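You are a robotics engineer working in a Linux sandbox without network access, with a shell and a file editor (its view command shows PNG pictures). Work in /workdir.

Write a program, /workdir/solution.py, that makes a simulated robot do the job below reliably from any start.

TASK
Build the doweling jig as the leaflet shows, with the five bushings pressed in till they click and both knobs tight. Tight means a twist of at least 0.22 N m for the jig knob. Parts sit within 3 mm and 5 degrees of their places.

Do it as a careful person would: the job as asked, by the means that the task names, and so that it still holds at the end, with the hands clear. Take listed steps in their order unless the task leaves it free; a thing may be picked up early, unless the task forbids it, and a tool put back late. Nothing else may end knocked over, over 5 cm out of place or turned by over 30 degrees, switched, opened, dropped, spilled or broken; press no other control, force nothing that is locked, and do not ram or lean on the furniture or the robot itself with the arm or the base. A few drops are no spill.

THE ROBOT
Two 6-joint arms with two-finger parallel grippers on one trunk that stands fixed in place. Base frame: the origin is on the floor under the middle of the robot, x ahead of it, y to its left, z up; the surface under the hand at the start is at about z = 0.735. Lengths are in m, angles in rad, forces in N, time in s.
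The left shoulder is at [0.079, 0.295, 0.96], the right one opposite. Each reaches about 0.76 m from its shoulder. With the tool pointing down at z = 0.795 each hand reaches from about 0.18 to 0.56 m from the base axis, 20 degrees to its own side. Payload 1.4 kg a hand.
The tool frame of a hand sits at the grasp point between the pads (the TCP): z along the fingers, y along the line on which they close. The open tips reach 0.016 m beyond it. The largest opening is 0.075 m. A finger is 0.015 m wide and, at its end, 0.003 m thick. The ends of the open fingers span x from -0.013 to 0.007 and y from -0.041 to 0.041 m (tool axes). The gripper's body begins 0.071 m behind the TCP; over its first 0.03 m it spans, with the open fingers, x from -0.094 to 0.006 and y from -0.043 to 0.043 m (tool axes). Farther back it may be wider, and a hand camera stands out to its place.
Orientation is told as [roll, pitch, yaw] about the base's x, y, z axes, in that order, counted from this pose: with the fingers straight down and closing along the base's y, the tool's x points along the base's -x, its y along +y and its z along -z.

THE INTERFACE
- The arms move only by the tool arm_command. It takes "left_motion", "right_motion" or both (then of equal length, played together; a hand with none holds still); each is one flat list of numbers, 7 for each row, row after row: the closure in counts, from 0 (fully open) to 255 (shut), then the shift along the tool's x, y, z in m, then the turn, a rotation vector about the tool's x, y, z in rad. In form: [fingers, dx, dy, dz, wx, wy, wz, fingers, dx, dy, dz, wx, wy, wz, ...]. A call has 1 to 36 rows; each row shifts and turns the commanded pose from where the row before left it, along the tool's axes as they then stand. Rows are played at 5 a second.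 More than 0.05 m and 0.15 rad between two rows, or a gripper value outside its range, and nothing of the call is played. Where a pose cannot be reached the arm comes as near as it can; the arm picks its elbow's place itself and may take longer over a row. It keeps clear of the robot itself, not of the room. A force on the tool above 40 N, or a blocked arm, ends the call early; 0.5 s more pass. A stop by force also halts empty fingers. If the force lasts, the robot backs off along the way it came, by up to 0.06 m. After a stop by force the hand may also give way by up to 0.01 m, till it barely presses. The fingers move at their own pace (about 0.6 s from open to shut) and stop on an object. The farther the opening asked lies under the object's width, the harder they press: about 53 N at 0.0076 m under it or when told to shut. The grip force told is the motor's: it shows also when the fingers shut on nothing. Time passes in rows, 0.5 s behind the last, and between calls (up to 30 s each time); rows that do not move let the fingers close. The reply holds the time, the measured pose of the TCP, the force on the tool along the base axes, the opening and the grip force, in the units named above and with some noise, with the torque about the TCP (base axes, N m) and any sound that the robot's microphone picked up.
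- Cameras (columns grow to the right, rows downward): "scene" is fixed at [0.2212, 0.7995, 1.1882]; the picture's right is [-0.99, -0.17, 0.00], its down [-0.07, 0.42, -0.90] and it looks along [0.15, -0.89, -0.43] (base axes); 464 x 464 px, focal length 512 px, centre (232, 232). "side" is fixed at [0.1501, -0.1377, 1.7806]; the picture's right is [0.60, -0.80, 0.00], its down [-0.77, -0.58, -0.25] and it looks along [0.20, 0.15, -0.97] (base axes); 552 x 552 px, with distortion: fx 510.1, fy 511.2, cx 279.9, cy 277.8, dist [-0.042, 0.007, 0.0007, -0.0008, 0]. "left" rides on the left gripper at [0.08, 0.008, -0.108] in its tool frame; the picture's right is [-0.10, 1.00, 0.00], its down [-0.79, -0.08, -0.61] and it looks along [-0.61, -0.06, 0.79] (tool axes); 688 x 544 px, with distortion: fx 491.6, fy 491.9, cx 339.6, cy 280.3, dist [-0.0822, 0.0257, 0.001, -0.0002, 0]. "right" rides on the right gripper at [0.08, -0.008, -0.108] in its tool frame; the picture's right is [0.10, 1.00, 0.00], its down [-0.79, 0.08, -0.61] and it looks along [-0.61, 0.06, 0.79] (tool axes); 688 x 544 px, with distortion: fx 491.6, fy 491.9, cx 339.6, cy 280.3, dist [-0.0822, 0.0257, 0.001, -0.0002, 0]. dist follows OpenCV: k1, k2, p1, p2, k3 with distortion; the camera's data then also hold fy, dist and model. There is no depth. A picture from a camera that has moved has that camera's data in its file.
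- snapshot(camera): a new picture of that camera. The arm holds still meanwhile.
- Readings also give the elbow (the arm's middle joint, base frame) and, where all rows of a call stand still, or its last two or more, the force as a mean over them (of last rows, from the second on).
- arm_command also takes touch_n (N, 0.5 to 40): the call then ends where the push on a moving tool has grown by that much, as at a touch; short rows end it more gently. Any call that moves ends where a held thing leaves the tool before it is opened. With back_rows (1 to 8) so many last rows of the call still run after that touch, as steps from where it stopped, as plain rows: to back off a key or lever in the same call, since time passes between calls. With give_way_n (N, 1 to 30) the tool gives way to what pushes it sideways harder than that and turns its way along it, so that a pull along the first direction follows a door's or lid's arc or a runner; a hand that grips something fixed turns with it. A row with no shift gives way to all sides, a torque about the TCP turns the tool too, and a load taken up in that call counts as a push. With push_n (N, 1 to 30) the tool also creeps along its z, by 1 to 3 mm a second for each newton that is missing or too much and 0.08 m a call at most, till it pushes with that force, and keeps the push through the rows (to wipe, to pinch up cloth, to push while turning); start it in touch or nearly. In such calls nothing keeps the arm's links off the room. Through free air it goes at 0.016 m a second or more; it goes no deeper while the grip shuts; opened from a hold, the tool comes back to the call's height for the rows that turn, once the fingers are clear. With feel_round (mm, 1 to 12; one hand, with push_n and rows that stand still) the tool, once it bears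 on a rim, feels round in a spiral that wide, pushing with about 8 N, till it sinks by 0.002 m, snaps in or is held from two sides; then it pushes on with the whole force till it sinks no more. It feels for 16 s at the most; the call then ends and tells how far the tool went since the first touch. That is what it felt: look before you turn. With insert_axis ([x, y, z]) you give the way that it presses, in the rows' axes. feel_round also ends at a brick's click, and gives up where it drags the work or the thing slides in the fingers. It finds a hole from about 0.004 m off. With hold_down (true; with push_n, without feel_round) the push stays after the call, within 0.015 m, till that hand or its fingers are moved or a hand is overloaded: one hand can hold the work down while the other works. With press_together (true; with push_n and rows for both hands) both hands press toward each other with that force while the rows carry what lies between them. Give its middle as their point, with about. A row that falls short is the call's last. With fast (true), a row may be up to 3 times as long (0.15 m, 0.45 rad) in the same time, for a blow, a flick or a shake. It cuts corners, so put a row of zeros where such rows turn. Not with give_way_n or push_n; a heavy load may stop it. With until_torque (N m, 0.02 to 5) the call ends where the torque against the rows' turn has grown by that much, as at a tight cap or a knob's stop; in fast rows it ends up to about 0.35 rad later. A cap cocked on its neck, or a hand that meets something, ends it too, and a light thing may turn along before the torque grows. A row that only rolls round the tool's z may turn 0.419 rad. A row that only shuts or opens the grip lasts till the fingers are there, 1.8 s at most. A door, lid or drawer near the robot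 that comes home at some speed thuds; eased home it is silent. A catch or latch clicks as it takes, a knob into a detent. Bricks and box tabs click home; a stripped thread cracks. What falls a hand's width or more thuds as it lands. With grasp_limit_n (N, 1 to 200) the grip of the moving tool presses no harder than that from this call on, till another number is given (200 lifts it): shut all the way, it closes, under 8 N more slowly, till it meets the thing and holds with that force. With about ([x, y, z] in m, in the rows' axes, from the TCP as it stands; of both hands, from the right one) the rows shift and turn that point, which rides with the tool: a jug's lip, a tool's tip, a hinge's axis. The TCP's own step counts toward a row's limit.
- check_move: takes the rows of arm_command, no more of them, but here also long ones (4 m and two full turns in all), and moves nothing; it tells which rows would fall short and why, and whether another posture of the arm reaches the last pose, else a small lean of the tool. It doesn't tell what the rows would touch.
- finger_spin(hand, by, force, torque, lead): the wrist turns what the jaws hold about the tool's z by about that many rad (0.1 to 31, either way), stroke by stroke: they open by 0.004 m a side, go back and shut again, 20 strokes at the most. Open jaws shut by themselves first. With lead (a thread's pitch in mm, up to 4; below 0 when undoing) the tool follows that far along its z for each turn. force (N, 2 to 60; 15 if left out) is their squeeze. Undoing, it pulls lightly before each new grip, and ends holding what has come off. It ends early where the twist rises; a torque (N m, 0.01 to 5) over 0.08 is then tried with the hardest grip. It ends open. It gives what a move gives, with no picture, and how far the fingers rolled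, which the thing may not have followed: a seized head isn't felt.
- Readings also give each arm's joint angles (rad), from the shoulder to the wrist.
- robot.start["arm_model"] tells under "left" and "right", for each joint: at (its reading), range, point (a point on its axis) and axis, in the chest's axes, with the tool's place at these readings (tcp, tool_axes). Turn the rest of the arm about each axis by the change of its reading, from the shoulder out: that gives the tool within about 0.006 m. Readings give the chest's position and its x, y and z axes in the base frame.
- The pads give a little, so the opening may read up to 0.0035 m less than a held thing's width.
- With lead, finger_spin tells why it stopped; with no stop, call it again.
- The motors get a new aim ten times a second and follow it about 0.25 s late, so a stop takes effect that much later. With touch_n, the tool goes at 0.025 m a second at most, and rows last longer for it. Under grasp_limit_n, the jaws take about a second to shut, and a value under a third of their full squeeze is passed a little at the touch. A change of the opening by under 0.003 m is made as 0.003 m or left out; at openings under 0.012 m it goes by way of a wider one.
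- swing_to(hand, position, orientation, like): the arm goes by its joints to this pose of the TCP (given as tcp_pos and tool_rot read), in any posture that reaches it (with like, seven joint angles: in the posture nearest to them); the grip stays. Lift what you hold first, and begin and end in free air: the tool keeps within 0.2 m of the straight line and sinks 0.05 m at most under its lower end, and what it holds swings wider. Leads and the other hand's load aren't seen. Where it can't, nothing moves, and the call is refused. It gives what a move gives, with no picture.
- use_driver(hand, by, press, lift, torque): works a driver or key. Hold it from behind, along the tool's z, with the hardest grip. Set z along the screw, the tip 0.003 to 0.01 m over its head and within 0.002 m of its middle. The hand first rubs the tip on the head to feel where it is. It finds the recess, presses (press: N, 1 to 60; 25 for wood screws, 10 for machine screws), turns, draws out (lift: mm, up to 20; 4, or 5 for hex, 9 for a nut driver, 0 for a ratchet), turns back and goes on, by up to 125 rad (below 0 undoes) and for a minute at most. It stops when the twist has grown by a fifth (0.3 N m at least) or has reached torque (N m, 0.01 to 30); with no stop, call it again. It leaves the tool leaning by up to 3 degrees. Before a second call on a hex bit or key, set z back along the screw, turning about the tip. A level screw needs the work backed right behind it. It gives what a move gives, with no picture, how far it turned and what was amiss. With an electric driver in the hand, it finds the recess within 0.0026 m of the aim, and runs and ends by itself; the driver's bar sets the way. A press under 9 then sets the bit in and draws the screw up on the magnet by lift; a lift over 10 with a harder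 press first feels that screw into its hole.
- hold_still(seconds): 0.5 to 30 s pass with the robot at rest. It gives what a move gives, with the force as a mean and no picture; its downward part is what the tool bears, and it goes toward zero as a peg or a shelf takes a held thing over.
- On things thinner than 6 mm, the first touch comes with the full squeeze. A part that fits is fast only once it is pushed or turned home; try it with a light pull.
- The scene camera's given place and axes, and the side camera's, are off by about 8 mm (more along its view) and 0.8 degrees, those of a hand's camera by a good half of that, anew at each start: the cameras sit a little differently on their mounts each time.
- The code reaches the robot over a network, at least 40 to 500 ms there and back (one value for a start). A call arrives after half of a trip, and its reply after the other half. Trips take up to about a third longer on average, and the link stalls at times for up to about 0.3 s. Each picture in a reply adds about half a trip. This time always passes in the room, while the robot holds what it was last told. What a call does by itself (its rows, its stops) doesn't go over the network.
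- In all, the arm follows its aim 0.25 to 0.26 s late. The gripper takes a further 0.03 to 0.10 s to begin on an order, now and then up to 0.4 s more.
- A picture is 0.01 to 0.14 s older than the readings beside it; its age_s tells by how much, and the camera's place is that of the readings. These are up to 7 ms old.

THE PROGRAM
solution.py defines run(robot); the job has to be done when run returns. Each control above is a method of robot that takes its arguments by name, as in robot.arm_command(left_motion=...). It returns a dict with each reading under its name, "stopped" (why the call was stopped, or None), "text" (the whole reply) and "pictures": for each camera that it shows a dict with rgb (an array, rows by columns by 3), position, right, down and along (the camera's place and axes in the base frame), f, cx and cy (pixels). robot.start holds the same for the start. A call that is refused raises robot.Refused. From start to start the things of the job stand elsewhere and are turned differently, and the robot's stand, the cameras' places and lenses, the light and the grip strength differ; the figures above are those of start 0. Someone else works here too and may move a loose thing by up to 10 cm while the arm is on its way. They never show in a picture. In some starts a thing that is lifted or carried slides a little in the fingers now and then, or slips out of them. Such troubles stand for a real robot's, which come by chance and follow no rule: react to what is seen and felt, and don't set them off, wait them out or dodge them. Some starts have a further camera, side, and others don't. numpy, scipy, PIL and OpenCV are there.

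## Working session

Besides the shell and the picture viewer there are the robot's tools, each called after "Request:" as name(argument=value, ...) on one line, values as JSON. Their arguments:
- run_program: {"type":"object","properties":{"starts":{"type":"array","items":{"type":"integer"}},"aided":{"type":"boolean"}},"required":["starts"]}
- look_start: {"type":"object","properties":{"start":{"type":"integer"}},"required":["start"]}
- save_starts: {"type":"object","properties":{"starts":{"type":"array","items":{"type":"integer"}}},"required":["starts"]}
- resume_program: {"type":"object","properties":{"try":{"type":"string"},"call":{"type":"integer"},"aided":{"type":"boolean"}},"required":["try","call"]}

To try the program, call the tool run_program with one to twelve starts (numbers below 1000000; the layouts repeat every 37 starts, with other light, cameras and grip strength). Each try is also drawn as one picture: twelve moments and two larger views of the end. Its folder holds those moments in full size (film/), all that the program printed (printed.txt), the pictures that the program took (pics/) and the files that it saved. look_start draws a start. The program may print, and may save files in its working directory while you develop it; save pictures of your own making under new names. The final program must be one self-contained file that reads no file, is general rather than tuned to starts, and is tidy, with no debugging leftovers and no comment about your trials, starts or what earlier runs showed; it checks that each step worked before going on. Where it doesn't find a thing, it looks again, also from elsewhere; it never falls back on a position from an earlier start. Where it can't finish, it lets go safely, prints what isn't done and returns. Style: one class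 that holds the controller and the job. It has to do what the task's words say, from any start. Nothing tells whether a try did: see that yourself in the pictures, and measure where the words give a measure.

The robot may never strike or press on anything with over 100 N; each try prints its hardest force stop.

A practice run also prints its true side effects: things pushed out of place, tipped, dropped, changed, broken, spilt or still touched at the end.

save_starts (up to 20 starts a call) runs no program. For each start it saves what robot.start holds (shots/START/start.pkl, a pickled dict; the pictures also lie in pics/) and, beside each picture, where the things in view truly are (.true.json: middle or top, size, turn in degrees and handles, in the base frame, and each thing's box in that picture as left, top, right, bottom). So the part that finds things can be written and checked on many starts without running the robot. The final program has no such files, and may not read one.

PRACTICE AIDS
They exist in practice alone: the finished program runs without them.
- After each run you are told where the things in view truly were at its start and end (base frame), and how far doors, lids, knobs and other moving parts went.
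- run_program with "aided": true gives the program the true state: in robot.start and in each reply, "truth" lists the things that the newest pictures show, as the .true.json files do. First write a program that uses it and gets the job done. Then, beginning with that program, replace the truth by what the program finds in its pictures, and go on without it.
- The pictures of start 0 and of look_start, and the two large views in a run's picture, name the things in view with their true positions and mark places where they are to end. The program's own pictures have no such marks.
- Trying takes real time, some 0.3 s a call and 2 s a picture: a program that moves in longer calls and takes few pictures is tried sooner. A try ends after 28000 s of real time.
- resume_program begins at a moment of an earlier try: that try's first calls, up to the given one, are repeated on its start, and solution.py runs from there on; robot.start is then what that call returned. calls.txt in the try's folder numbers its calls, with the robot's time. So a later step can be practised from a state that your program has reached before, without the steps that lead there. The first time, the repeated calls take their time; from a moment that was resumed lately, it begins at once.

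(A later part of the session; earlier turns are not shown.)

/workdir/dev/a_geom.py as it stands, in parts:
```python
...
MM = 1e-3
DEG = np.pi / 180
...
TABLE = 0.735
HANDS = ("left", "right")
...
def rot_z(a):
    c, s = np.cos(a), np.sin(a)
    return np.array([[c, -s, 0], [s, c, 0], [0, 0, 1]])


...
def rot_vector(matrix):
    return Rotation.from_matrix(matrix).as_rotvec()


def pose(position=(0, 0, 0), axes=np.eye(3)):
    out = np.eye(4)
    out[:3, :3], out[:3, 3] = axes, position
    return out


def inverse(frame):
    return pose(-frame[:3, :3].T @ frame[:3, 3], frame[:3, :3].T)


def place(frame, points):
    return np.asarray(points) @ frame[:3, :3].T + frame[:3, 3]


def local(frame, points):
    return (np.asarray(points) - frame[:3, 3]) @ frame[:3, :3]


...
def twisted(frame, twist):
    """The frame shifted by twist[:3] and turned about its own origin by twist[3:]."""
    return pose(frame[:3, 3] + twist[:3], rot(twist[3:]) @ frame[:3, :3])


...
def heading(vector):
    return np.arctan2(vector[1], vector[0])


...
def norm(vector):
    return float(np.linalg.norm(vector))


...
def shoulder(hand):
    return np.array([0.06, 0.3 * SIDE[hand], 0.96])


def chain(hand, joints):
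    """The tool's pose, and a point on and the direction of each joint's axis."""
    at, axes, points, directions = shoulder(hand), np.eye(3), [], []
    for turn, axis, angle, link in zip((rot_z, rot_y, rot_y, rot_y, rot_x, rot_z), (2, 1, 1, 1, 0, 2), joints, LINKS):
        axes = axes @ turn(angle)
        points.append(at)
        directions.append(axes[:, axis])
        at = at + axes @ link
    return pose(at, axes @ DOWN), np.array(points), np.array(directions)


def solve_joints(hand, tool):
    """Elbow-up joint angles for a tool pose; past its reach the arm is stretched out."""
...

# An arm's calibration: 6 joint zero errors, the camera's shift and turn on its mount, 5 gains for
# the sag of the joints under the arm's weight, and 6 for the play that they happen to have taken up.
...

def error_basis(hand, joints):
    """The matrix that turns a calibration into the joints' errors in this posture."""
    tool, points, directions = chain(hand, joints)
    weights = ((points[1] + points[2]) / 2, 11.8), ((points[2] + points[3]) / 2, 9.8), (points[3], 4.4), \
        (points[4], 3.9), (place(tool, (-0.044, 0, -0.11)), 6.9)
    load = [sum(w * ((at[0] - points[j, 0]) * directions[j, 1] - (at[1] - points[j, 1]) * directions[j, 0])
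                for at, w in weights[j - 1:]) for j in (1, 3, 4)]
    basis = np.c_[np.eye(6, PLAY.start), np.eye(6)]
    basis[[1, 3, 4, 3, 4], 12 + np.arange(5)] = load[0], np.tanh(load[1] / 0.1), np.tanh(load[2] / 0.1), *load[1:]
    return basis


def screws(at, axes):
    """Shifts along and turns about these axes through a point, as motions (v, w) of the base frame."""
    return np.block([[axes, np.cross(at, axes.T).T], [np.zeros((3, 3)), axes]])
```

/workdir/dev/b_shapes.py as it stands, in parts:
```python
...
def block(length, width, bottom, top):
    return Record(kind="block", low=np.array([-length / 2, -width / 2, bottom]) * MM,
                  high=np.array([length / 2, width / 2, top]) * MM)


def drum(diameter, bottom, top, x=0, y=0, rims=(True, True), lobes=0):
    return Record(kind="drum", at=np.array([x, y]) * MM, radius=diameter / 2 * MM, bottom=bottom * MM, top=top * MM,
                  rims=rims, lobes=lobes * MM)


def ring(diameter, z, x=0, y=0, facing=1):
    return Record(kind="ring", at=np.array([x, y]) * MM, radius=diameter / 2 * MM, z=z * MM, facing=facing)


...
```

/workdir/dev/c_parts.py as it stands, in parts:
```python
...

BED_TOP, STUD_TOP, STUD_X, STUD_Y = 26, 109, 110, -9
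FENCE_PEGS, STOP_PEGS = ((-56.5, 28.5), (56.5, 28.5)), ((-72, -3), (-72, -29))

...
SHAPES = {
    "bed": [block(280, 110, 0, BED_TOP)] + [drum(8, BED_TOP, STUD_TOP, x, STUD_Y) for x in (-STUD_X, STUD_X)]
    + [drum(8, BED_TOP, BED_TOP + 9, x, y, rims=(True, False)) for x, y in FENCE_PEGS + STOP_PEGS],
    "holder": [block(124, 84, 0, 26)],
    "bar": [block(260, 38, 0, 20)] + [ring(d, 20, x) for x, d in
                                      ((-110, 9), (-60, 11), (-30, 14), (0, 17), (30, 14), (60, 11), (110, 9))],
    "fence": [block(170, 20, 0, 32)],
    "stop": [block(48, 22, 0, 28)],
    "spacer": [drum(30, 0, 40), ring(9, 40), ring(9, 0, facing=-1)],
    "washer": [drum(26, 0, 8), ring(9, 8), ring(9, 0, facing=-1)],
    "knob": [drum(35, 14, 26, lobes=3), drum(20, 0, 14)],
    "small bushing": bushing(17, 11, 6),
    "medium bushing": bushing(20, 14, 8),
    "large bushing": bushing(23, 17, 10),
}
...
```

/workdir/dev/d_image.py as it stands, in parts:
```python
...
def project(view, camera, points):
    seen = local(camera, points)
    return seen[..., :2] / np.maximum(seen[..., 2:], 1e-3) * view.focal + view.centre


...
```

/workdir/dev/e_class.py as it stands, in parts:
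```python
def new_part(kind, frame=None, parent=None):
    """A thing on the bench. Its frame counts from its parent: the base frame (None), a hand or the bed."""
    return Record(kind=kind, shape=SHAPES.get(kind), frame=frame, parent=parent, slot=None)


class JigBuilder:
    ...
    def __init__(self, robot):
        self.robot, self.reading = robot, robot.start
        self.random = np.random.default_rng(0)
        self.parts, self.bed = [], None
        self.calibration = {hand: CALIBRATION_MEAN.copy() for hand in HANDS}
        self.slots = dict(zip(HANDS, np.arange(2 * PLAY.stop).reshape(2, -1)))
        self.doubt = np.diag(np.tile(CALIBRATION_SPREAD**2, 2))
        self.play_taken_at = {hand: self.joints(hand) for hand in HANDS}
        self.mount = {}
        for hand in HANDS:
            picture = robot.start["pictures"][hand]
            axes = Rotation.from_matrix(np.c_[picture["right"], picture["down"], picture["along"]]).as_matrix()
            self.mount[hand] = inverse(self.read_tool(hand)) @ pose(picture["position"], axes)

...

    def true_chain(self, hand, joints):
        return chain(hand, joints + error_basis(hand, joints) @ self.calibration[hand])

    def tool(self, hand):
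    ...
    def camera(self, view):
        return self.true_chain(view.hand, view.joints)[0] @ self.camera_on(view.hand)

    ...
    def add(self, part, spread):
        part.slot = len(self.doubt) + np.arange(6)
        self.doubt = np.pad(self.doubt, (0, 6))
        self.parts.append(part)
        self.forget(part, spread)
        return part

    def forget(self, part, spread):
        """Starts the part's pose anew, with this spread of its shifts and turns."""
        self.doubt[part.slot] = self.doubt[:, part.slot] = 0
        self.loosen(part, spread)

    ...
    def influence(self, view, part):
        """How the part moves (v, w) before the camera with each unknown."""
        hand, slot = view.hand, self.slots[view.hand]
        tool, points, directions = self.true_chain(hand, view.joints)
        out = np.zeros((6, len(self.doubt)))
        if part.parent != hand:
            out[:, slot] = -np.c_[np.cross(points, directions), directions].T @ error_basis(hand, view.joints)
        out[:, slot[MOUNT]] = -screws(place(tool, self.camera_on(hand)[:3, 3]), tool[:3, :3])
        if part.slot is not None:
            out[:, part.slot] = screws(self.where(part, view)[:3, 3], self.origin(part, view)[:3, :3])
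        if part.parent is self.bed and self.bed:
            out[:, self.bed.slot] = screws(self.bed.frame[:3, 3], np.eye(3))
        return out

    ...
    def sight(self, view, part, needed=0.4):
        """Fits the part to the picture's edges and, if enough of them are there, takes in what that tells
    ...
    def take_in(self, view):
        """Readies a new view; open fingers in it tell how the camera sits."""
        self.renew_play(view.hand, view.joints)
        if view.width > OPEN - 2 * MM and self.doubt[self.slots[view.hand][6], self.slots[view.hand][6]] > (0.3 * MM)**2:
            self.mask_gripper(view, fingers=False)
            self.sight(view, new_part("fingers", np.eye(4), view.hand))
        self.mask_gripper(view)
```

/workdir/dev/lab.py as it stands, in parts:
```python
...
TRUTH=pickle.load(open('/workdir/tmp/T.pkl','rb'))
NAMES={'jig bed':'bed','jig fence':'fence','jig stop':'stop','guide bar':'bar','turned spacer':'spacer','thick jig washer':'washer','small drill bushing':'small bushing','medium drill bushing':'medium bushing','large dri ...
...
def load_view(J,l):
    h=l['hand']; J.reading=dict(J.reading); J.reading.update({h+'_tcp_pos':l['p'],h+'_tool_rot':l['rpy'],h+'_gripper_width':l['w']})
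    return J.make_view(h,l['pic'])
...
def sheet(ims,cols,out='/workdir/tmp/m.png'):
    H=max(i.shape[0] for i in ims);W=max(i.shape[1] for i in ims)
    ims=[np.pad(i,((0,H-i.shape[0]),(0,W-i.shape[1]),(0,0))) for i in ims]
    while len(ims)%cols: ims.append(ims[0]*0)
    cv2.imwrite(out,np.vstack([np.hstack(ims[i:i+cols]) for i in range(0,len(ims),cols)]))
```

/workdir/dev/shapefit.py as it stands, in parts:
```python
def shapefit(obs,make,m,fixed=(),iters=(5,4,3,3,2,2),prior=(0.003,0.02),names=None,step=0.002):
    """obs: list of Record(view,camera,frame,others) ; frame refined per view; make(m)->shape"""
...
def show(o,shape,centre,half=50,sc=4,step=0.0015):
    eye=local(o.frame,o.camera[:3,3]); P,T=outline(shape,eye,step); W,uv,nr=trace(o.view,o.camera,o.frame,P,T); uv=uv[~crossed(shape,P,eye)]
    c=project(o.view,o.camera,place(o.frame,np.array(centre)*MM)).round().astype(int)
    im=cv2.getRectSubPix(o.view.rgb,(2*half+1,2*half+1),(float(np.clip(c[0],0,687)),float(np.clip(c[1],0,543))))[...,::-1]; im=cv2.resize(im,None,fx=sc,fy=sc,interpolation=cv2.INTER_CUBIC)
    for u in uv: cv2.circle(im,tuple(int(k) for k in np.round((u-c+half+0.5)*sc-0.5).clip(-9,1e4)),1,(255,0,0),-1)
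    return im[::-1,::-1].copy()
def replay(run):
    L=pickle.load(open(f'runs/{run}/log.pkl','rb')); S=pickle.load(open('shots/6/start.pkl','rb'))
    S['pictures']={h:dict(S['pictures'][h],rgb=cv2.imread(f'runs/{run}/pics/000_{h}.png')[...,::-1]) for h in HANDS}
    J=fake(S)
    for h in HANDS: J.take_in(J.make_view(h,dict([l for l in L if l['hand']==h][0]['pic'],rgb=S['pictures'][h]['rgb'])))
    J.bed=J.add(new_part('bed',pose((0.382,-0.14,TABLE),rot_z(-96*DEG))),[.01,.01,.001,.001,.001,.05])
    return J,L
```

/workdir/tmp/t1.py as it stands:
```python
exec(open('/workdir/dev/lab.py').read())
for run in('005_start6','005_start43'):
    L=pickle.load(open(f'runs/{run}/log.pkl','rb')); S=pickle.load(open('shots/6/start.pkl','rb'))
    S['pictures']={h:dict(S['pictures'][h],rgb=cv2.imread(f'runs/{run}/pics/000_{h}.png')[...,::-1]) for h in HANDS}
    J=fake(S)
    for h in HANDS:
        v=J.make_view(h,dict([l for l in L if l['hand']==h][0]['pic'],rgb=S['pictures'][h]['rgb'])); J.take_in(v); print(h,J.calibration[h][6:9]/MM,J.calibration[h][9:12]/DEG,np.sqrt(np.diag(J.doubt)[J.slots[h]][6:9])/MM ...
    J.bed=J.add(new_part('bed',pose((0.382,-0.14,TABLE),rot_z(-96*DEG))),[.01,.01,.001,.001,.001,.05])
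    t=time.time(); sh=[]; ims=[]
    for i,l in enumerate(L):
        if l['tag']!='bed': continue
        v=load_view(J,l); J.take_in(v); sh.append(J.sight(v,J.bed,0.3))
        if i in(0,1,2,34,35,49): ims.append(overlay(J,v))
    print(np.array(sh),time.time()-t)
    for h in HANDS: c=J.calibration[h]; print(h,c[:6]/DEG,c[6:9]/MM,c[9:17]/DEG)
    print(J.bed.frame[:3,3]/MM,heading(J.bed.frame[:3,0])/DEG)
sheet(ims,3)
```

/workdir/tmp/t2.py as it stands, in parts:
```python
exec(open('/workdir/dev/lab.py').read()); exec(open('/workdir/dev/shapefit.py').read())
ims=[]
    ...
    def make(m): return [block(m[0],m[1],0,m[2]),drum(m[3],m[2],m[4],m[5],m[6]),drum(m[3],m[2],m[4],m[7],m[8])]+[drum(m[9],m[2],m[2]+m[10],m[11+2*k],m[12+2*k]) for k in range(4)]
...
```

View /workdir/tmp/m.png

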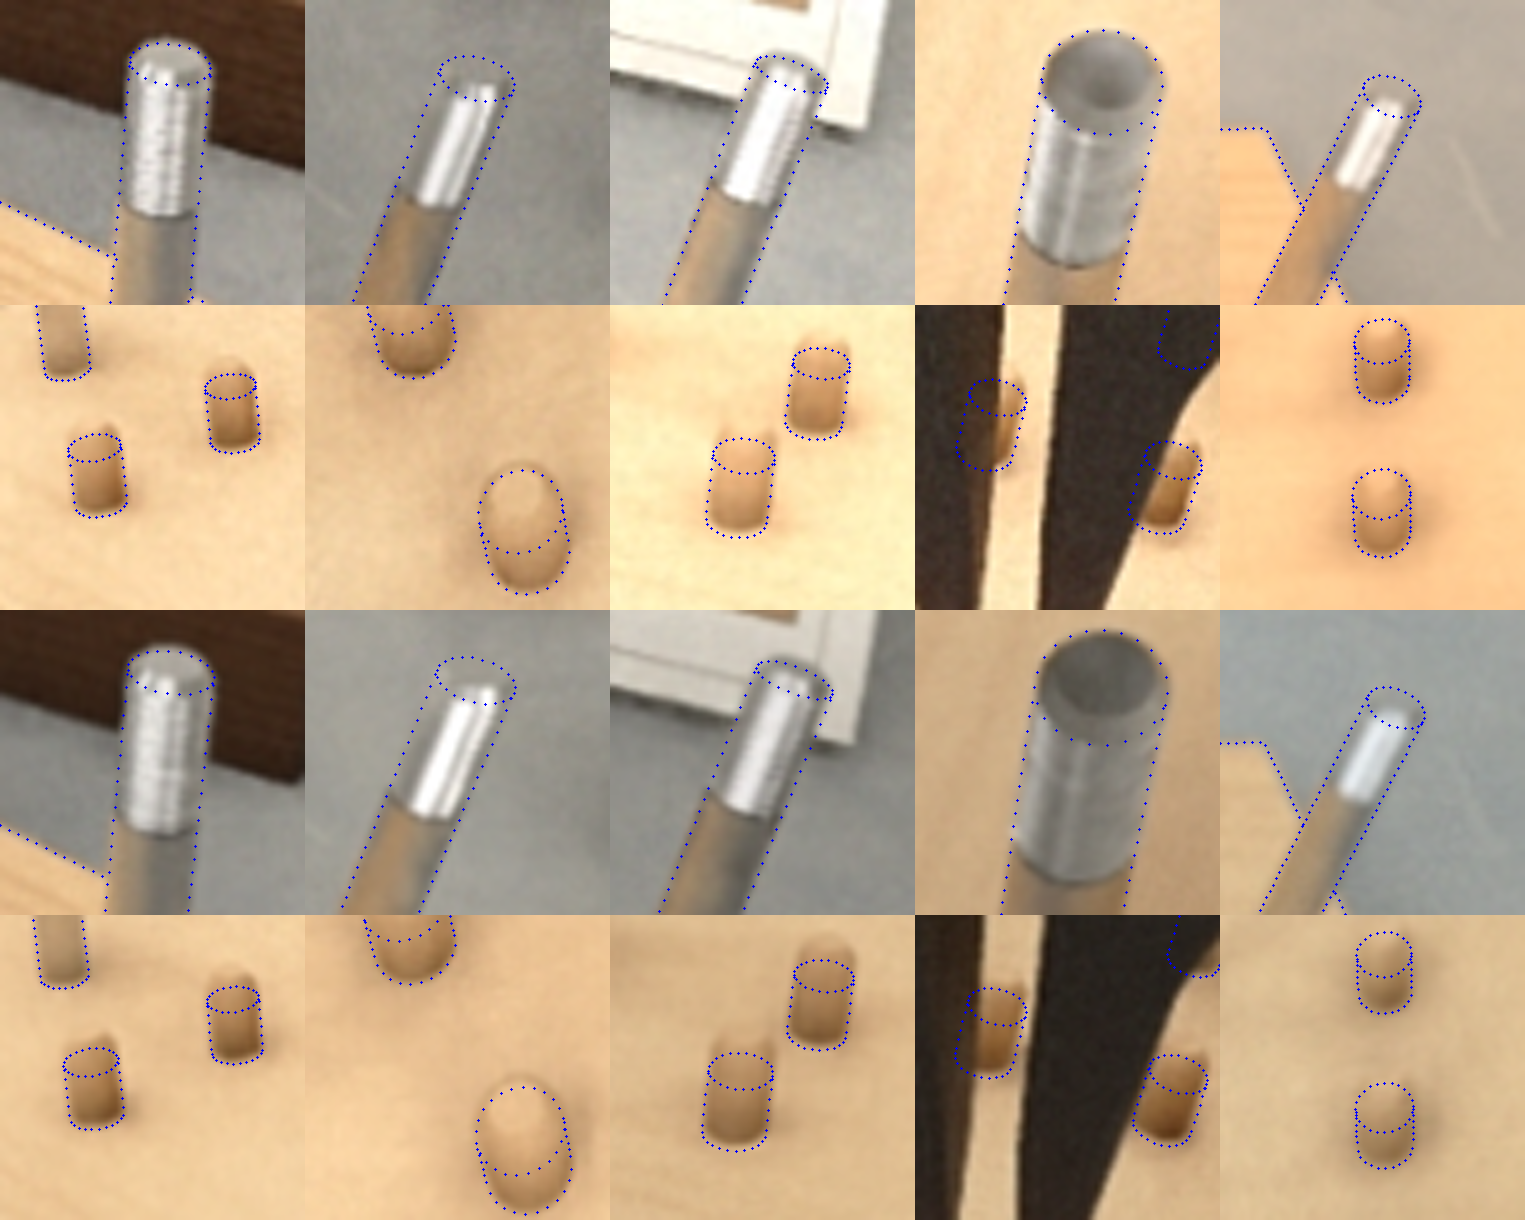

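```bash
cd /workdir; python3 - <<'E'
s=open('dev/c_parts.py').read()
s=s.replace('''BED_TOP, STUD_TOP, STUD_X, STUD_Y = 26, 109, 110, -9
FENCE_PEGS, STOP_PEGS = ((-56.5, 28.5), (56.5, 28.5)), ((-72, -3), (-72, -29))''','''BED_TOP, BAR_TOP, STUD_TOP, STUD_X, STUD_Y = 28, 88, 105, 110, -7.5
PEGS = (-55, 28.5), (55, 28.5), (-70, -1.5), (-70, -27.5)''')
s=s.replace('''[block(280, 110, 0, BED_TOP)] + [drum(8, BED_TOP, STUD_TOP, x, STUD_Y) for x in (-STUD_X, STUD_X)]
    + [drum(8, BED_TOP, BED_TOP + 9, x, y, rims=(True, False)) for x, y in FENCE_PEGS + STOP_PEGS],''','''[block(279.2, 109.1, 0.3, BED_TOP - 0.3)]
    + [drum(7.8, *span, x, STUD_Y) for x in (-STUD_X, STUD_X) for span in ((BED_TOP, BAR_TOP), (BAR_TOP, STUD_TOP))]
    + [drum(8, BED_TOP, BED_TOP + 10, x, y, rims=(True, False)) for x, y in PEGS],''')
open('dev/c_parts.py','w').write(s)
E
python3 tmp/t1.py; cat > tmp/t3.py <<'E'
exec(open('/workdir/dev/lab.py').read()); exec(open('/workdir/dev/shapefit.py').read())
OBS={}
def true_frame(t):
    k=NAMES[t['name']]; c=np.array(t['centre'])
    if t['tilt']>30: return None
    return pose((c[0],c[1],TABLE+(0.018 if 'bush' in k else 0)),rot_z(t['yaw']*DEG+(np.pi/2 if k=='stop' else 0)))
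ims=[]
for run in('005_start6','005_start43'):
    J,L=replay(run)
    for t in TRUTH[6]:
        k=NAMES.get(t['name'])
        if k in(None,'bed'): continue
        f=true_frame(t)
        if f is not None: J.add(new_part(k,f),[.002,.002,.0005,.002,.002,.5 if k=='knob' else .02])
    for i,l in enumerate(L):
        v=load_view(J,l); J.take_in(v); sh=[]
        for p in J.parts:
            s=J.sight(v,p,0.35); sh.append(s)
            if s>0.35 and p.kind!='bed':
                o=Record(view=v,camera=J.camera(v),frame=p.frame,others=[(q.shape,q.frame) for q in J.parts if q is not p]); o.d=norm(o.camera[:3,3]-p.frame[:3,3]); OBS.setdefault(p.kind,[]).append(o)
        v.fields={}
        if i%8==0: print(i,np.array(sh))
    for h in HANDS: c=J.calibration[h]; print(h,c[:6]/DEG,c[6:9]/MM,c[9:17]/DEG)
    for p in J.parts: print(p.kind,p.frame[:3,3]/MM,round(heading(p.frame[:3,0])/DEG,1),end='; ')
    print()
pr=(0.001,0.005)
def go(kind,make,m,names,fixed=(),n=3,half=45,c=(0,0,10)):
    ob=sorted(OBS[kind],key=lambda o:o.d)[:30]; print(kind,end=' '); m=shapefit(ob,make,m,fixed,prior=pr,names=names,step=0.0015)
    for o in ob[:n]: ims.append(show(o,make(m),c,half,270//(2*half)))
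go('bar',lambda m:[block(m[0],m[1],0,m[2])]+[ring(m[3+k],m[2],m[10+k],m[17]) for k in range(7)],[260,38,20,9,11,14,17,14,11,9,-110,-60,-30,0,30,60,110,0],'L W H a b c d e f g xa xb xc xd xe xf xg y',half=67,c=(30,0,20))
go('fence',lambda m:[block(m[0],m[1],0,m[2])],[170,20,32],'L W H',n=0)
go('stop',lambda m:[block(m[0],m[1],0,m[2])],[48,22,28],'L W H',n=0)
go('holder',lambda m:[block(m[0],m[1],0,m[2])],[124,84,26],'L W H',n=0)
go('spacer',lambda m:[drum(m[0],0,m[1]),ring(m[2],m[1])],[30,40,9],'D H d',c=(0,0,25),half=67)
go('washer',lambda m:[drum(m[0],0,m[1]),ring(m[2],m[1])],[26,8,9],'D H d')
go('knob',lambda m:[drum(m[0],m[1],m[2],lobes=m[3]),drum(m[4],0,m[1])],[35,14,26,3,20],'D z H lobes hub',half=67,c=(0,0,15))
go('large bushing',lambda m:[drum(m[0],m[5],m[4]),drum(m[1],m[6],m[5],rims=(False,True)),drum(m[2],-18,-16.5,rims=(True,False)),ring(m[3],m[4])],[23,17,14,10,9,0,-13],'head shank tip bore top under taper',c=(0,0,0),half=67)
sheet(ims,6)
E
python3 tmp/t3.py
```

```text
left [-1.98  1.83 -1.56] [-0.22 -0.08 -0.09] [0.2  0.57 0.2 ]
right [ 5.43  1.17 -8.17] [-0.16 -0.04  0.12] [0.23 0.57 0.23]
[0.86 0.9  0.87 0.91 0.96 0.83 0.85 0.89 0.9  0.8  0.91 0.89 0.88 0.88 0.82 0.91 0.9  0.85 0.84 0.87 0.84 0.85 0.89 0.86 0.85 0.88 0.83 0.84 0.81 0.82 0.84 0.86 0.84
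 0.84 0.87 0.84 0.83 0.82 0.83 0.82 0.85 0.84] 8.063066482543945
left [ 1.2   1.47  0.08  1.71  1.82 -2.15] [-1.9   1.96 -1.41] [-0.19 -0.16 -0.04 -0.03  0.2   0.2   0.28  0.24]
right [ 2.65 -0.34 -0.06 -2.15 -1.69  0.95] [ 5.56  1.12 -8.07] [-0.17 -0.12  0.1   0.05  0.19  0.2   0.26  0.24]
[ 384.23 -130.27  736.11] -94.6889001764341
left [-0.63  1.38  2.3 ] [ 0.22 -0.24 -0.18] [0.19 0.53 0.2 ]
right [-1.97 -0.36  4.61] [ 0.39  0.31 -0.09] [0.18 0.5  0.19]
[0.84 0.88 0.86 0.9  0.95 0.83 0.84 0.89 0.9  0.77 0.9  0.88 0.85 0.86 0.87 0.91 0.89 0.83 0.85 0.86 0.84 0.85 0.88 0.85 0.8  0.88 0.76 0.8  0.8  0.79 0.83 0.83 0.8
 0.8  0.84 0.82 0.81 0.06 0.79 0.78 0.82 0.84] 7.838377237319946
left [ 1.21  1.26  0.41  1.57  1.83 -2.14] [-0.51  1.42  2.46] [ 0.22 -0.34 -0.16 -0.03  0.2   0.19  0.23  0.23]
right [ 2.71 -0.21 -0.15 -2.15 -1.66  0.93] [-1.83 -0.42  4.74] [ 0.38  0.2  -0.11  0.05  0.2   0.19  0.24  0.23]
[ 384.21 -129.85  736.06] -94.60757734778083
0 [0.86 0.97 0.   0.   0.95 0.   0.   0.   0.8  0.   0.   0.96]
8 [0.9  0.95 0.   0.79 0.98 0.   0.   0.   0.9  0.   0.   0.  ]
16 [0.89 0.97 0.   0.73 0.95 0.   0.   0.   0.   0.   0.   0.85]
24 [0.85 0.98 0.   0.92 0.95 0.   0.   0.   0.   0.   0.   0.95]
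32 [0.95 0.   0.   0.83 0.   0.   0.   0.71 0.87 0.   0.   0.  ]
40 [0.84 0.94 0.94 0.   0.93 0.   0.   0.   0.   0.   0.   0.96]
48 [0.86 0.97 0.   0.   0.91 0.   0.   0.   0.   0.   0.   0.95]
56 [0.95 0.   0.   0.73 0.   0.   0.93 0.   0.87 0.   0.   0.93]
left [ 1.14  1.22 -0.84  2.38  1.74 -2.37] [-1.84  1.86 -1.54] [-0.23 -0.17 -0.06  0.02  0.06  0.07  0.06  0.06]
right [ 2.23 -0.38 -0.29 -1.7  -1.7   1.01] [ 5.87  1.17 -8.27] [-0.15 -0.24  0.11  0.04  0.18  0.23  0.31  0.26]
bed [ 385.11 -132.85  737.88] -95.1; fence [ 515.47 -113.69  733.18] -83.7; stop [ 458.64 -423.76  733.95] -147.5; bar [ 251.15 -145.41  735.12] -93.6; spacer [486.23  23.43 733.36] -91.0; washer [ 190.25 -417.05  736.15] -55.0; spacer [330.7  186.99 734.33] 52.0; washer [ 190.52 -292.55  735.75] -103.0; large bushing [325.76 115.54 751.68] -45.0; knob [ 376.75 -388.12  733.91] 88.8; knob [ 263.77 -403.26  734.84] -128.0; holder [434.61 120.39 733.76] -94.5; 
0 [0.84 0.97 0.   0.   0.95 0.   0.   0.   0.   0.   0.   0.96]
8 [0.9  0.95 0.   0.7  0.96 0.   0.   0.   0.87 0.   0.   0.  ]
16 [0.89 0.97 0.   0.71 0.95 0.   0.   0.   0.   0.   0.   0.83]
24 [0.81 0.98 0.   0.   0.95 0.   0.   0.   0.   0.   0.   0.95]
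32 [0.94 0.   0.   0.81 0.   0.   0.   0.83 0.84 0.   0.   0.  ]
40 [0.8  0.92 0.91 0.   0.92 0.   0.   0.   0.   0.85 0.   0.95]
48 [0.82 0.95 0.   0.   0.89 0.   0.   0.   0.   0.   0.   0.94]
56 [0.   0.   0.   0.   0.   0.   0.91 0.   0.79 0.   0.   0.92]
left [ 1.16  1.16 -1.23  2.46  1.78 -2.29] [-0.54  1.93  2.26] [ 0.33 -0.32  0.01  0.05  0.16  0.05  0.12 -0.02]
right [ 2.11 -0.31 -0.39 -1.64 -1.72  1.01] [-1.53 -0.43  4.6 ] [ 0.38  0.06 -0.11  0.04  0.19  0.23  0.32  0.26]
bed [ 385.44 -133.88  737.85] -95.1; fence [ 515.87 -114.91  733.17] -83.7; stop [ 458.72 -425.19  733.93] -147.6; bar [ 251.5  -146.33  735.07] -93.6; spacer [486.64  22.18 733.33] -91.0; washer [ 190.26 -417.9   735.62] -55.0; spacer [331.43 185.8  734.05] 52.0; washer [ 190.74 -293.36  735.44] -103.0; large bushing [326.44 114.44 751.54] -45.0; knob [ 376.77 -389.31  733.98] 88.8; knob [ 263.76 -404.28  734.71] -128.0; holder [435.28 119.12 733.59] -94.6; 
bar res 0.07 n=30 L=259.78(0.27) W=37.88(0.04) H=19.64(0.08) a=9.08(0.06) b=11.31(0.06) c=14.38(0.05) d=17.44(0.05) e=14.46(0.06) f=11.47(0.06) g=9.25(0.11) xa=-109.95(0.13) xb=-61.94(0.10) xc=-32.92(0.10) xd=0.09(0.10) xe=33.13(0.11) xf=62.14(0.12) xg=110.06(0.14) y=0.03(0.02)
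fence res 0.07 n=30 L=169.63(0.17) W=19.75(0.02) H=31.82(0.06)
stop res 0.13 n=30 L=47.78(0.06) W=21.78(0.04) H=27.43(0.05)
holder res 0.10 n=30 L=124.23(0.14) W=84.04(0.08) H=25.85(0.05)
spacer res 0.11 n=30 D=29.87(0.03) H=39.78(0.06) d=8.83(0.04)
washer res 0.40 n=27 D=25.85(0.07) H=7.79(0.08) d=8.62(0.11)
knob res 0.25 n=30 D=35.20(0.05) z=12.91(0.10) H=25.21(0.09) lobes=2.74(0.02) hub=21.36(0.13)
large bushing res 0.24 n=30 head=22.73(0.04) shank=16.46(0.09) tip=15.20(0.09) bore=9.36(0.06) top=8.01(0.07) under=-1.29(0.08) taper=-13.00(1.41)
```

View /workdir/tmp/m.png

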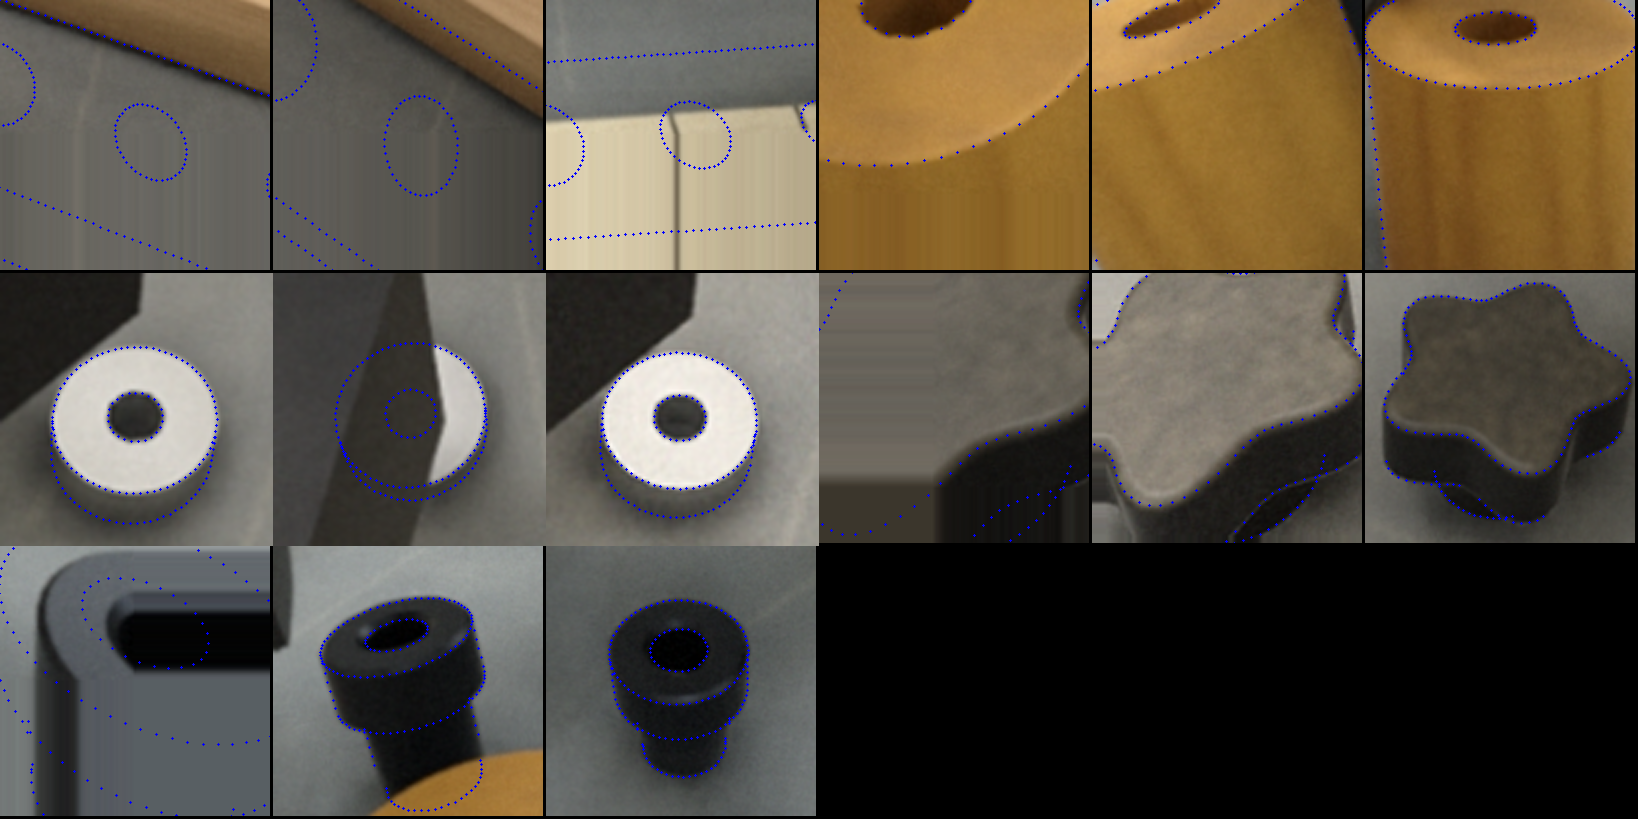

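```bash
cd /workdir; python3 - <<'E'
s=open('dev/c_parts.py').read()
s=s.replace('''((-110, 9), (-60, 11), (-30, 14), (0, 17), (30, 14), (60, 11), (110, 9))''','''((-110, 9.1), (-62, 11.4), (-33, 14.4), (0, 17.4), (33, 14.4), (62, 11.4), (110, 9.1))''')
s=s.replace("block(260, 38, 0, 20)","block(259.8, 37.9, 0, 19.9)").replace("block(170, 20, 0, 32)","block(169.7, 19.8, 0, 31.9)").replace("block(48, 22, 0, 28)","block(47.8, 21.8, 0, 27.8)")
s=s.replace("[drum(30, 0, 40), ring(9, 40), ring(9, 0, facing=-1)]","[drum(29.9, 0, 39.9), ring(8.9, 39.9), ring(8.9, 0, facing=-1)]")
s=s.replace("[drum(26, 0, 8), ring(9, 8), ring(9, 0, facing=-1)]","[drum(25.9, 0, 8), ring(8.7, 8), ring(8.7, 0, facing=-1)]")
s=s.replace("[drum(35, 14, 26, lobes=3), drum(20, 0, 14)]","[drum(35.2, 13.3, 25.6, lobes=2.75), drum(21.5, 0, 13.3)]")
open('dev/c_parts.py','w').write(s)
E
cat > tmp/t4.py <<'E'
exec(open('/workdir/dev/lab.py').read()); exec(open('/workdir/dev/shapefit.py').read())
def true_frame(t):
    k=NAMES[t['name']]; c=np.array(t['centre'])
    if t['tilt']>30: return None
    return pose((c[0],c[1],TABLE+(0.018 if 'bush' in k else 0)),rot_z(t['yaw']*DEG+(np.pi/2 if k=='stop' else 0)))
for run in('005_start6','005_start43'):
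    J,L=replay(run); J.forget(J.bed,[.01,.01,.01,.03,.03,.05]); F=[J.bed.frame]; V=[load_view(J,l) for l in L]
    for v in V[:26]+V[34:50]: J.take_in(v); J.sight(v,J.bed); v.fields={}
    G=J.bed.frame@inverse(F[0]); print('G',G[:3,3]/MM,rot_vector(G[:3,:3])/DEG)
    for t in TRUTH[6]:
        k=NAMES.get(t['name'])
        if k in(None,'bed'): continue
        f=true_frame(t)
        if f is not None: J.add(new_part(k,G@f),[.004,.004,.004,.01,.01,.1 if k=='knob' else .02]); F.append(f)
    for v in V:
        J.take_in(v)
        for p in J.parts: J.sight(v,p,0.5)
        v.fields={}
    for h in HANDS: c=J.calibration[h]; print(h,c[:6]/DEG,c[6:9]/MM,c[9:17]/DEG)
    G=J.bed.frame@inverse(F[0]); print('G',G[:3,3]/MM,rot_vector(G[:3,:3])/DEG)
    for p,f in zip(J.parts,F): print(p.kind,f[:3,3]/MM,(p.frame[:3,3]-f[:3,3])/MM,(p.frame[:3,3]-(G@f)[:3,3])/MM,p.frame[:2,2]/DEG,np.sqrt(np.diag(J.doubt)[p.slot[:3]])/MM)
E
python3 tmp/t4.py
```

```text
G [-11.63  -1.48   4.02] [-0.14  0.63  1.4 ]
left [ 1.38  1.41  0.34  1.68  1.26 -2.05] [-1.89  2.23 -1.21] [-0.13 -0.2   0.05  0.    0.12  0.21 -0.13  0.28]
right [ 2.57  0.41 -0.11 -2.15 -1.51  0.96] [ 5.53  0.98 -8.15] [-0.2  -0.1   0.05  0.05  0.17  0.33  0.23  0.45]
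G [-13.26  -1.06   2.04] [-0.13  0.78  1.31]
bed [ 382. -140.  735.] [-0.26  9.47 -2.92] [0. 0. 0.] [0.77 0.14] [0.29 0.28 0.38]
fence [ 512. -124.  735.] [-0.3  13.44 -9.14] [ 0.37  0.99 -4.42] [0.49 0.14] [0.3  0.32 0.46]
stop [ 448. -433.  735.] [ 8.97 12.17 -7.5 ] [ 2.53  1.11 -4.29] [0.94 0.23] [0.36 0.3  0.48]
bar [ 247. -149.  735.] [ 0.88  5.12 -3.94] [ 0.89 -1.25 -2.87] [1.4  0.11] [0.3  0.26 0.32]
spacer [486.  13. 735.] [-4.33 13.24 -8.73] [-0.52  1.43 -4.08] [0.73 0.16] [0.3  0.31 0.43]
washer [ 179. -420.  735.] [ 9.86  3.63 -2.18] [ 3.62 -1.26 -2.58] [0.78 0.25] [0.36 0.29 0.38]
spacer [335. 181. 735.] [-9.77  7.76 -5.92] [-2.16 -0.54 -2.97] [1.04 0.14] [0.33 0.28 0.36]
washer [ 183. -295.  735.] [ 5.32  3.66 -2.42] [ 1.95 -1.29 -2.51] [0.71 0.08] [0.33 0.29 0.35]
large bushing [328. 110. 753.] [-6.98  7.42 -6.54] [-1.25 -0.79 -3.84] [ 1.03 -0.17] [0.3  0.26 0.35]
knob [ 367. -395.  735.] [ 8.    9.09 -6.14] [ 2.4  -0.1  -3.95] [0.78 0.57] [0.35 0.28 0.43]
knob [ 253. -408.  735.] [ 9.24  5.95 -3.96] [ 3.3  -0.63 -3.33] [0.93 0.65] [0.36 0.28 0.39]
holder [437. 112. 735.] [-7.48 10.86 -7.84] [-1.42  0.2  -3.66] [0.97 0.06] [0.31 0.29 0.4 ]
G [-12.69  -1.32   3.84] [-0.13  0.69  1.42]
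left [ 1.39  1.65 -0.14  1.93  1.28 -2.06] [-0.52  2.03  2.64] [ 0.36 -0.38  0.04 -0.    0.15  0.21  0.09  0.3 ]
right [ 2.46  0.45 -0.26 -2.01 -1.46  0.94] [-1.84 -0.64  4.63] [ 0.33  0.22 -0.18  0.05  0.17  0.33  0.22  0.46]
G [-13.74  -0.94   2.87] [-0.11  0.83  1.24]
bed [ 382. -140.  735.] [-0.17  8.9  -2.52] [-0.  0.  0.] [0.83 0.12] [0.29 0.29 0.34]
fence [ 512. -124.  735.] [-0.14 12.73 -8.79] [ 0.42  1.01 -4.35] [0.39 0.05] [0.3  0.34 0.43]
stop [ 448. -433.  735.] [ 8.81 11.37 -7.45] [ 2.64  0.96 -4.49] [1.   0.11] [0.36 0.32 0.47]
bar [ 247. -149.  735.] [ 0.97  4.72 -3.48] [ 0.9  -1.26 -2.94] [1.41 0.09] [0.29 0.26 0.28]
spacer [486.  13. 735.] [-4.17 12.51 -8.25] [-0.64  1.39 -3.95] [0.84 0.18] [0.31 0.33 0.39]
washer [ 179. -420.  735.] [ 9.6   3.27 -2.45] [ 3.63 -1.3  -3.38] [0.9 0. ] [0.36 0.28 0.36]
spacer [335. 181. 735.] [-9.31  7.19 -5.37] [-2.19 -0.62 -2.96] [1.04 0.19] [0.34 0.28 0.29]
washer [ 183. -295.  735.] [ 5.21  3.26 -2.3 ] [ 1.95 -1.37 -2.95] [0.93 0.5 ] [0.32 0.28 0.32]
large bushing [328. 110. 753.] [-6.57  6.83 -5.92] [-1.26 -0.89 -3.74] [0.72 0.02] [0.31 0.27 0.28]
knob [ 367. -395.  735.] [ 7.91  8.31 -6.01] [ 2.55 -0.33 -4.16] [0.67 0.65] [0.35 0.29 0.41]
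knob [ 253. -408.  735.] [ 9.02  5.42 -3.95] [ 3.34 -0.75 -3.78] [0.97 0.47] [0.36 0.28 0.37]
holder [437. 112. 735.] [-7.08 10.13 -7.35] [-1.42  0.1  -3.58] [1.   0.11] [0.32 0.31 0.35]
```

```bash
cd /workdir; python3 - <<'E'
s=open('dev/a_geom.py').read()
s=s.replace('''def chain(hand, joints):
    """The tool's pose, and a point on and the direction of each joint's axis."""
    at, axes, points, directions = shoulder(hand), np.eye(3), [], []
''','''def chain(hand, joints, trunk=np.eye(4)):
    """The tool's pose, and a point on and the direction of each joint's axis."""
    at, axes, points, directions = place(trunk, shoulder(hand)), trunk[:3, :3], [], []
''')
i=s.index("# An arm's calibration"); j=s.index("def error_basis")
s=s[:i]+'''# An arm's calibration: 6 joint zero errors, the camera's shift and turn on its mount, 5 gains for the sag
# of the joints under the arm's weight, the play that the 6 joints have taken up, and the trunk's shift and lean.
MOUNT, PLAY, TRUNK = slice(6, 12), slice(17, 23), slice(23, 29)
JOINT_PLAY = np.array([0.15, 0.08, 0.1, 0.2, 0.2, 0.25]) * DEG
CALIBRATION_MEAN = np.r_[np.zeros(12), np.array([0.04, 0.2, 0.25, 0.25, 0.3]) * DEG, np.zeros(12)]
CALIBRATION_SPREAD = np.r_[np.full(6, 2.2 * DEG), np.full(3, 5.5 * MM), np.full(3, 0.45 * DEG),
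                           np.array([0.03, 0.1, 0.1, 0.2, 0.2]) * DEG, JOINT_PLAY,
                           np.full(3, 0.5 * MM), np.full(3, 0.08 * DEG)]
SHARED_SPREAD = np.r_[np.zeros(TRUNK.start + 2), 3 * MM, 1.2 * DEG, 1.2 * DEG, 0]
CHEST = pose((0, 0, 0.96))


'''+s[j:]
s=s.replace("basis = np.c_[np.eye(6, PLAY.start), np.eye(6)]","basis = np.eye(6, TRUNK.stop) + np.eye(6, TRUNK.stop, PLAY.start)")
open('dev/a_geom.py','w').write(s)
s=open('dev/e_class.py').read()
s=s.replace("np.arange(2 * PLAY.stop)","np.arange(2 * TRUNK.stop)")
s=s.replace("self.doubt = np.diag(np.tile(CALIBRATION_SPREAD**2, 2))","self.doubt = np.diag(np.tile(CALIBRATION_SPREAD**2, 2)) + np.tile(np.diag(SHARED_SPREAD**2), (2, 2))")
s=s.replace('''    def true_chain(self, hand, joints):
        return chain(hand, joints + error_basis(hand, joints) @ self.calibration[hand])
''','''    def trunk(self, hand):
        return twisted(CHEST, self.calibration[hand][TRUNK]) @ inverse(CHEST)

    def true_chain(self, hand, joints):
        return chain(hand, joints + error_basis(hand, joints) @ self.calibration[hand], self.trunk(hand))

    def joints_for(self, hand, tool):
        """The joint readings at which the tool truly has this pose."""
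        joints = solve_joints(hand, inverse(self.trunk(hand)) @ tool)
        return joints - error_basis(hand, joints) @ self.calibration[hand]
''')
s=s.replace('''error_basis(hand, view.joints)
        out[:, slot[MOUNT]]''','''error_basis(hand, view.joints)
            out[:, slot[TRUNK]] = -screws(CHEST[:3, 3], np.eye(3))
        out[:, slot[MOUNT]]''')
open('dev/e_class.py','w').write(s)
E
cat > tmp/t4.py <<'E'
exec(open('/workdir/dev/lab.py').read()); exec(open('/workdir/dev/shapefit.py').read())
def true_frame(t):
    k=NAMES[t['name']]; c=np.array(t['centre'])
    if t['tilt']>30: return None
    return pose((c[0],c[1],TABLE+(0.018 if 'bush' in k else 0)),rot_z(t['yaw']*DEG+(np.pi/2 if k=='stop' else 0)))
for run in('005_start6','005_start43'):
    J,L=replay(run); J.forget(J.bed,[.02,.02,.004,.0005,.0005,.05]); F=[J.bed.frame]; V=[load_view(J,l) for l in L]
    for v in V[:26]+V[34:50]: J.take_in(v); J.sight(v,J.bed); v.fields={}
    G=J.bed.frame@inverse(F[0]); G[2,3]=0
    for t in TRUTH[6]:
        k=NAMES.get(t['name'])
        if k in(None,'bed'): continue
        f=true_frame(t)
        if f is not None: J.add(new_part(k,G@f),[.004,.004,.0003,.001,.001,.1 if k=='knob' else .02]); F.append(f)
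    n=0; pl=[]
    for v in V:
        J.take_in(v)
        for p in J.parts: J.sight(v,p,0.5)
        v.fields={}; pl.append(J.calibration[v.hand][PLAY]/DEG)
    for h in HANDS: c=J.calibration[h]; print(h,c[:6]/DEG,c[6:9]/MM,c[9:17]/DEG,c[23:26]/MM,c[26:]/DEG)
    print('play',np.std(pl,0))
    A=np.array([f[:2,3] for f in F])@[1,1j]; B=np.array([p.frame[:2,3] for p in J.parts])@[1,1j]; k=np.linalg.lstsq(np.c_[A,A*0+1],B,rcond=None)[0]; print(abs(k[0]),np.angle(k[0])/DEG,k[1],(B-A*k[0]-k[1])/MM)
    print(np.array([p.frame[2,3] for p in J.parts])/MM)
E
python3 tmp/t4.py
```

```text
left [ 1.56  1.05  0.38  1.85  1.06 -2.12] [-1.8   2.49 -1.24] [-0.07 -0.25  0.12  0.02  0.13  0.24  0.09  0.31] [ 0.07 -1.07 -1.27] [ 0.27 -1.04 -0.04]
right [ 2.44  0.2  -0.14 -2.1  -1.55  1.  ] [ 5.63  0.78 -8.13] [-0.25 -0.15 -0.    0.04  0.16  0.29  0.24  0.33] [-0.34  1.11  0.88] [ 0.07 -0.62 -0.01]
play [0.12 0.05 0.05 0.09 0.11 0.09]
0.998753419462438 1.7442349357294158 (9.147993426686894e-05-0.001515789043075275j) [-0.63-0.15j  0.07-0.19j -0.36+0.07j  0.16-0.28j  0.28+0.66j  0.43+0.15j -0.15+0.16j -0.2 -0.13j  0.13-0.15j -0.31-0.34j  0.4 +0.23j  0.17-0.03j]
[738.59 734.38 734.44 735.49 734.71 735.54 735.5  735.54 752.67 734.61 734.99 735.04]
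left [ 1.51  1.36 -0.07  2.06  1.08 -2.1 ] [-0.48  2.17  2.64] [ 0.39 -0.41  0.08  0.01  0.15  0.24  0.16  0.31] [-0.07 -0.47 -1.43] [ 0.25 -1.06 -0.  ]
right [ 2.45  0.3  -0.24 -2.06 -1.48  0.94] [-1.79 -0.66  4.68] [ 0.32  0.18 -0.19  0.04  0.17  0.29  0.21  0.34] [-0.23  0.62  0.73] [ 0.03 -0.67 -0.01]
play [0.12 0.06 0.05 0.09 0.08 0.08]
0.9989087297397269 1.7211600570986738 (0.00023655459676531385-0.0017657751054204773j) [-0.65-0.08j  0.06-0.13j -0.27-0.05j  0.15-0.2j   0.17+0.66j  0.4 +0.17j -0.13+0.15j -0.14-0.01j  0.13-0.18j -0.29-0.4j   0.39+0.17j  0.18-0.1j ]
[738.7  734.49 734.4  735.59 734.86 735.16 735.59 735.39 752.81 734.62 734.84 735.14]
```

```bash
cd /workdir; python3 - <<'E'
s=open('dev/a_geom.py').read()
s=s.replace("np.full(3, 0.5 * MM), np.full(3, 0.08 * DEG)]","np.full(3, 0.8 * MM), np.full(3, 0.15 * DEG)]")
open('dev/a_geom.py','w').write(s)
s=open('dev/c_parts.py').read()
s=s.replace("BED_TOP, BAR_TOP, STUD_TOP, STUD_X, STUD_Y = 28, 88, 105, 110, -7.5","BED_TOP, BAR_TOP, STUD_TOP, STUD_X, STUD_Y = 32, 92, 109, 110, -7.5")
s=s.replace("block(279.2, 109.1, 0.3, BED_TOP - 0.3)","block(279.2, 109.1, 4.3, BED_TOP - 0.3)")
open('dev/c_parts.py','w').write(s)
E
cat > tmp/t5.py <<'E'
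exec(open('/workdir/dev/lab.py').read()); exec(open('/workdir/dev/shapefit.py').read())
J,L=replay('005_start6'); J.forget(J.bed,[.02,.02,.0005,.0005,.0005,.05]); V=[load_view(J,l) for l in L]
for v in V[:26:2]+V[34:50:2]: J.take_in(v); J.sight(v,J.bed); v.fields={}
ims=[]
for i in(30,31,34,49,55,38):
    v=V[i]; im=v.rgb[...,::-1].copy(); c=J.camera(v)
    for x,z,col in((0.14,0.82,(0,0,255)),(0.14,0.89,(0,255,0)),(0.14,TABLE,(255,0,0))):
        for y in np.arange(-0.5,0.5,0.01):
            P=np.array([x,y,z])
            if local(c,P)[2]>0.02: cv2.circle(im,tuple(int(k) for k in project(v,c,P).clip(-9,1e4)),3 if abs(y*10-round(y*10))<0.01 else 1,col,-1)
    ims.append(im[::-1,::-1]); print(c[:3,3])
sheet(ims,3)
E
python3 tmp/t5.py
```

```text
[ 0.11 -0.46  1.  ]
[ 0.08 -0.52  0.96]
[0.38 0.05 1.03]
[0.38 0.08 1.03]
[0.19 0.29 0.92]
[0.44 0.12 1.01]
```

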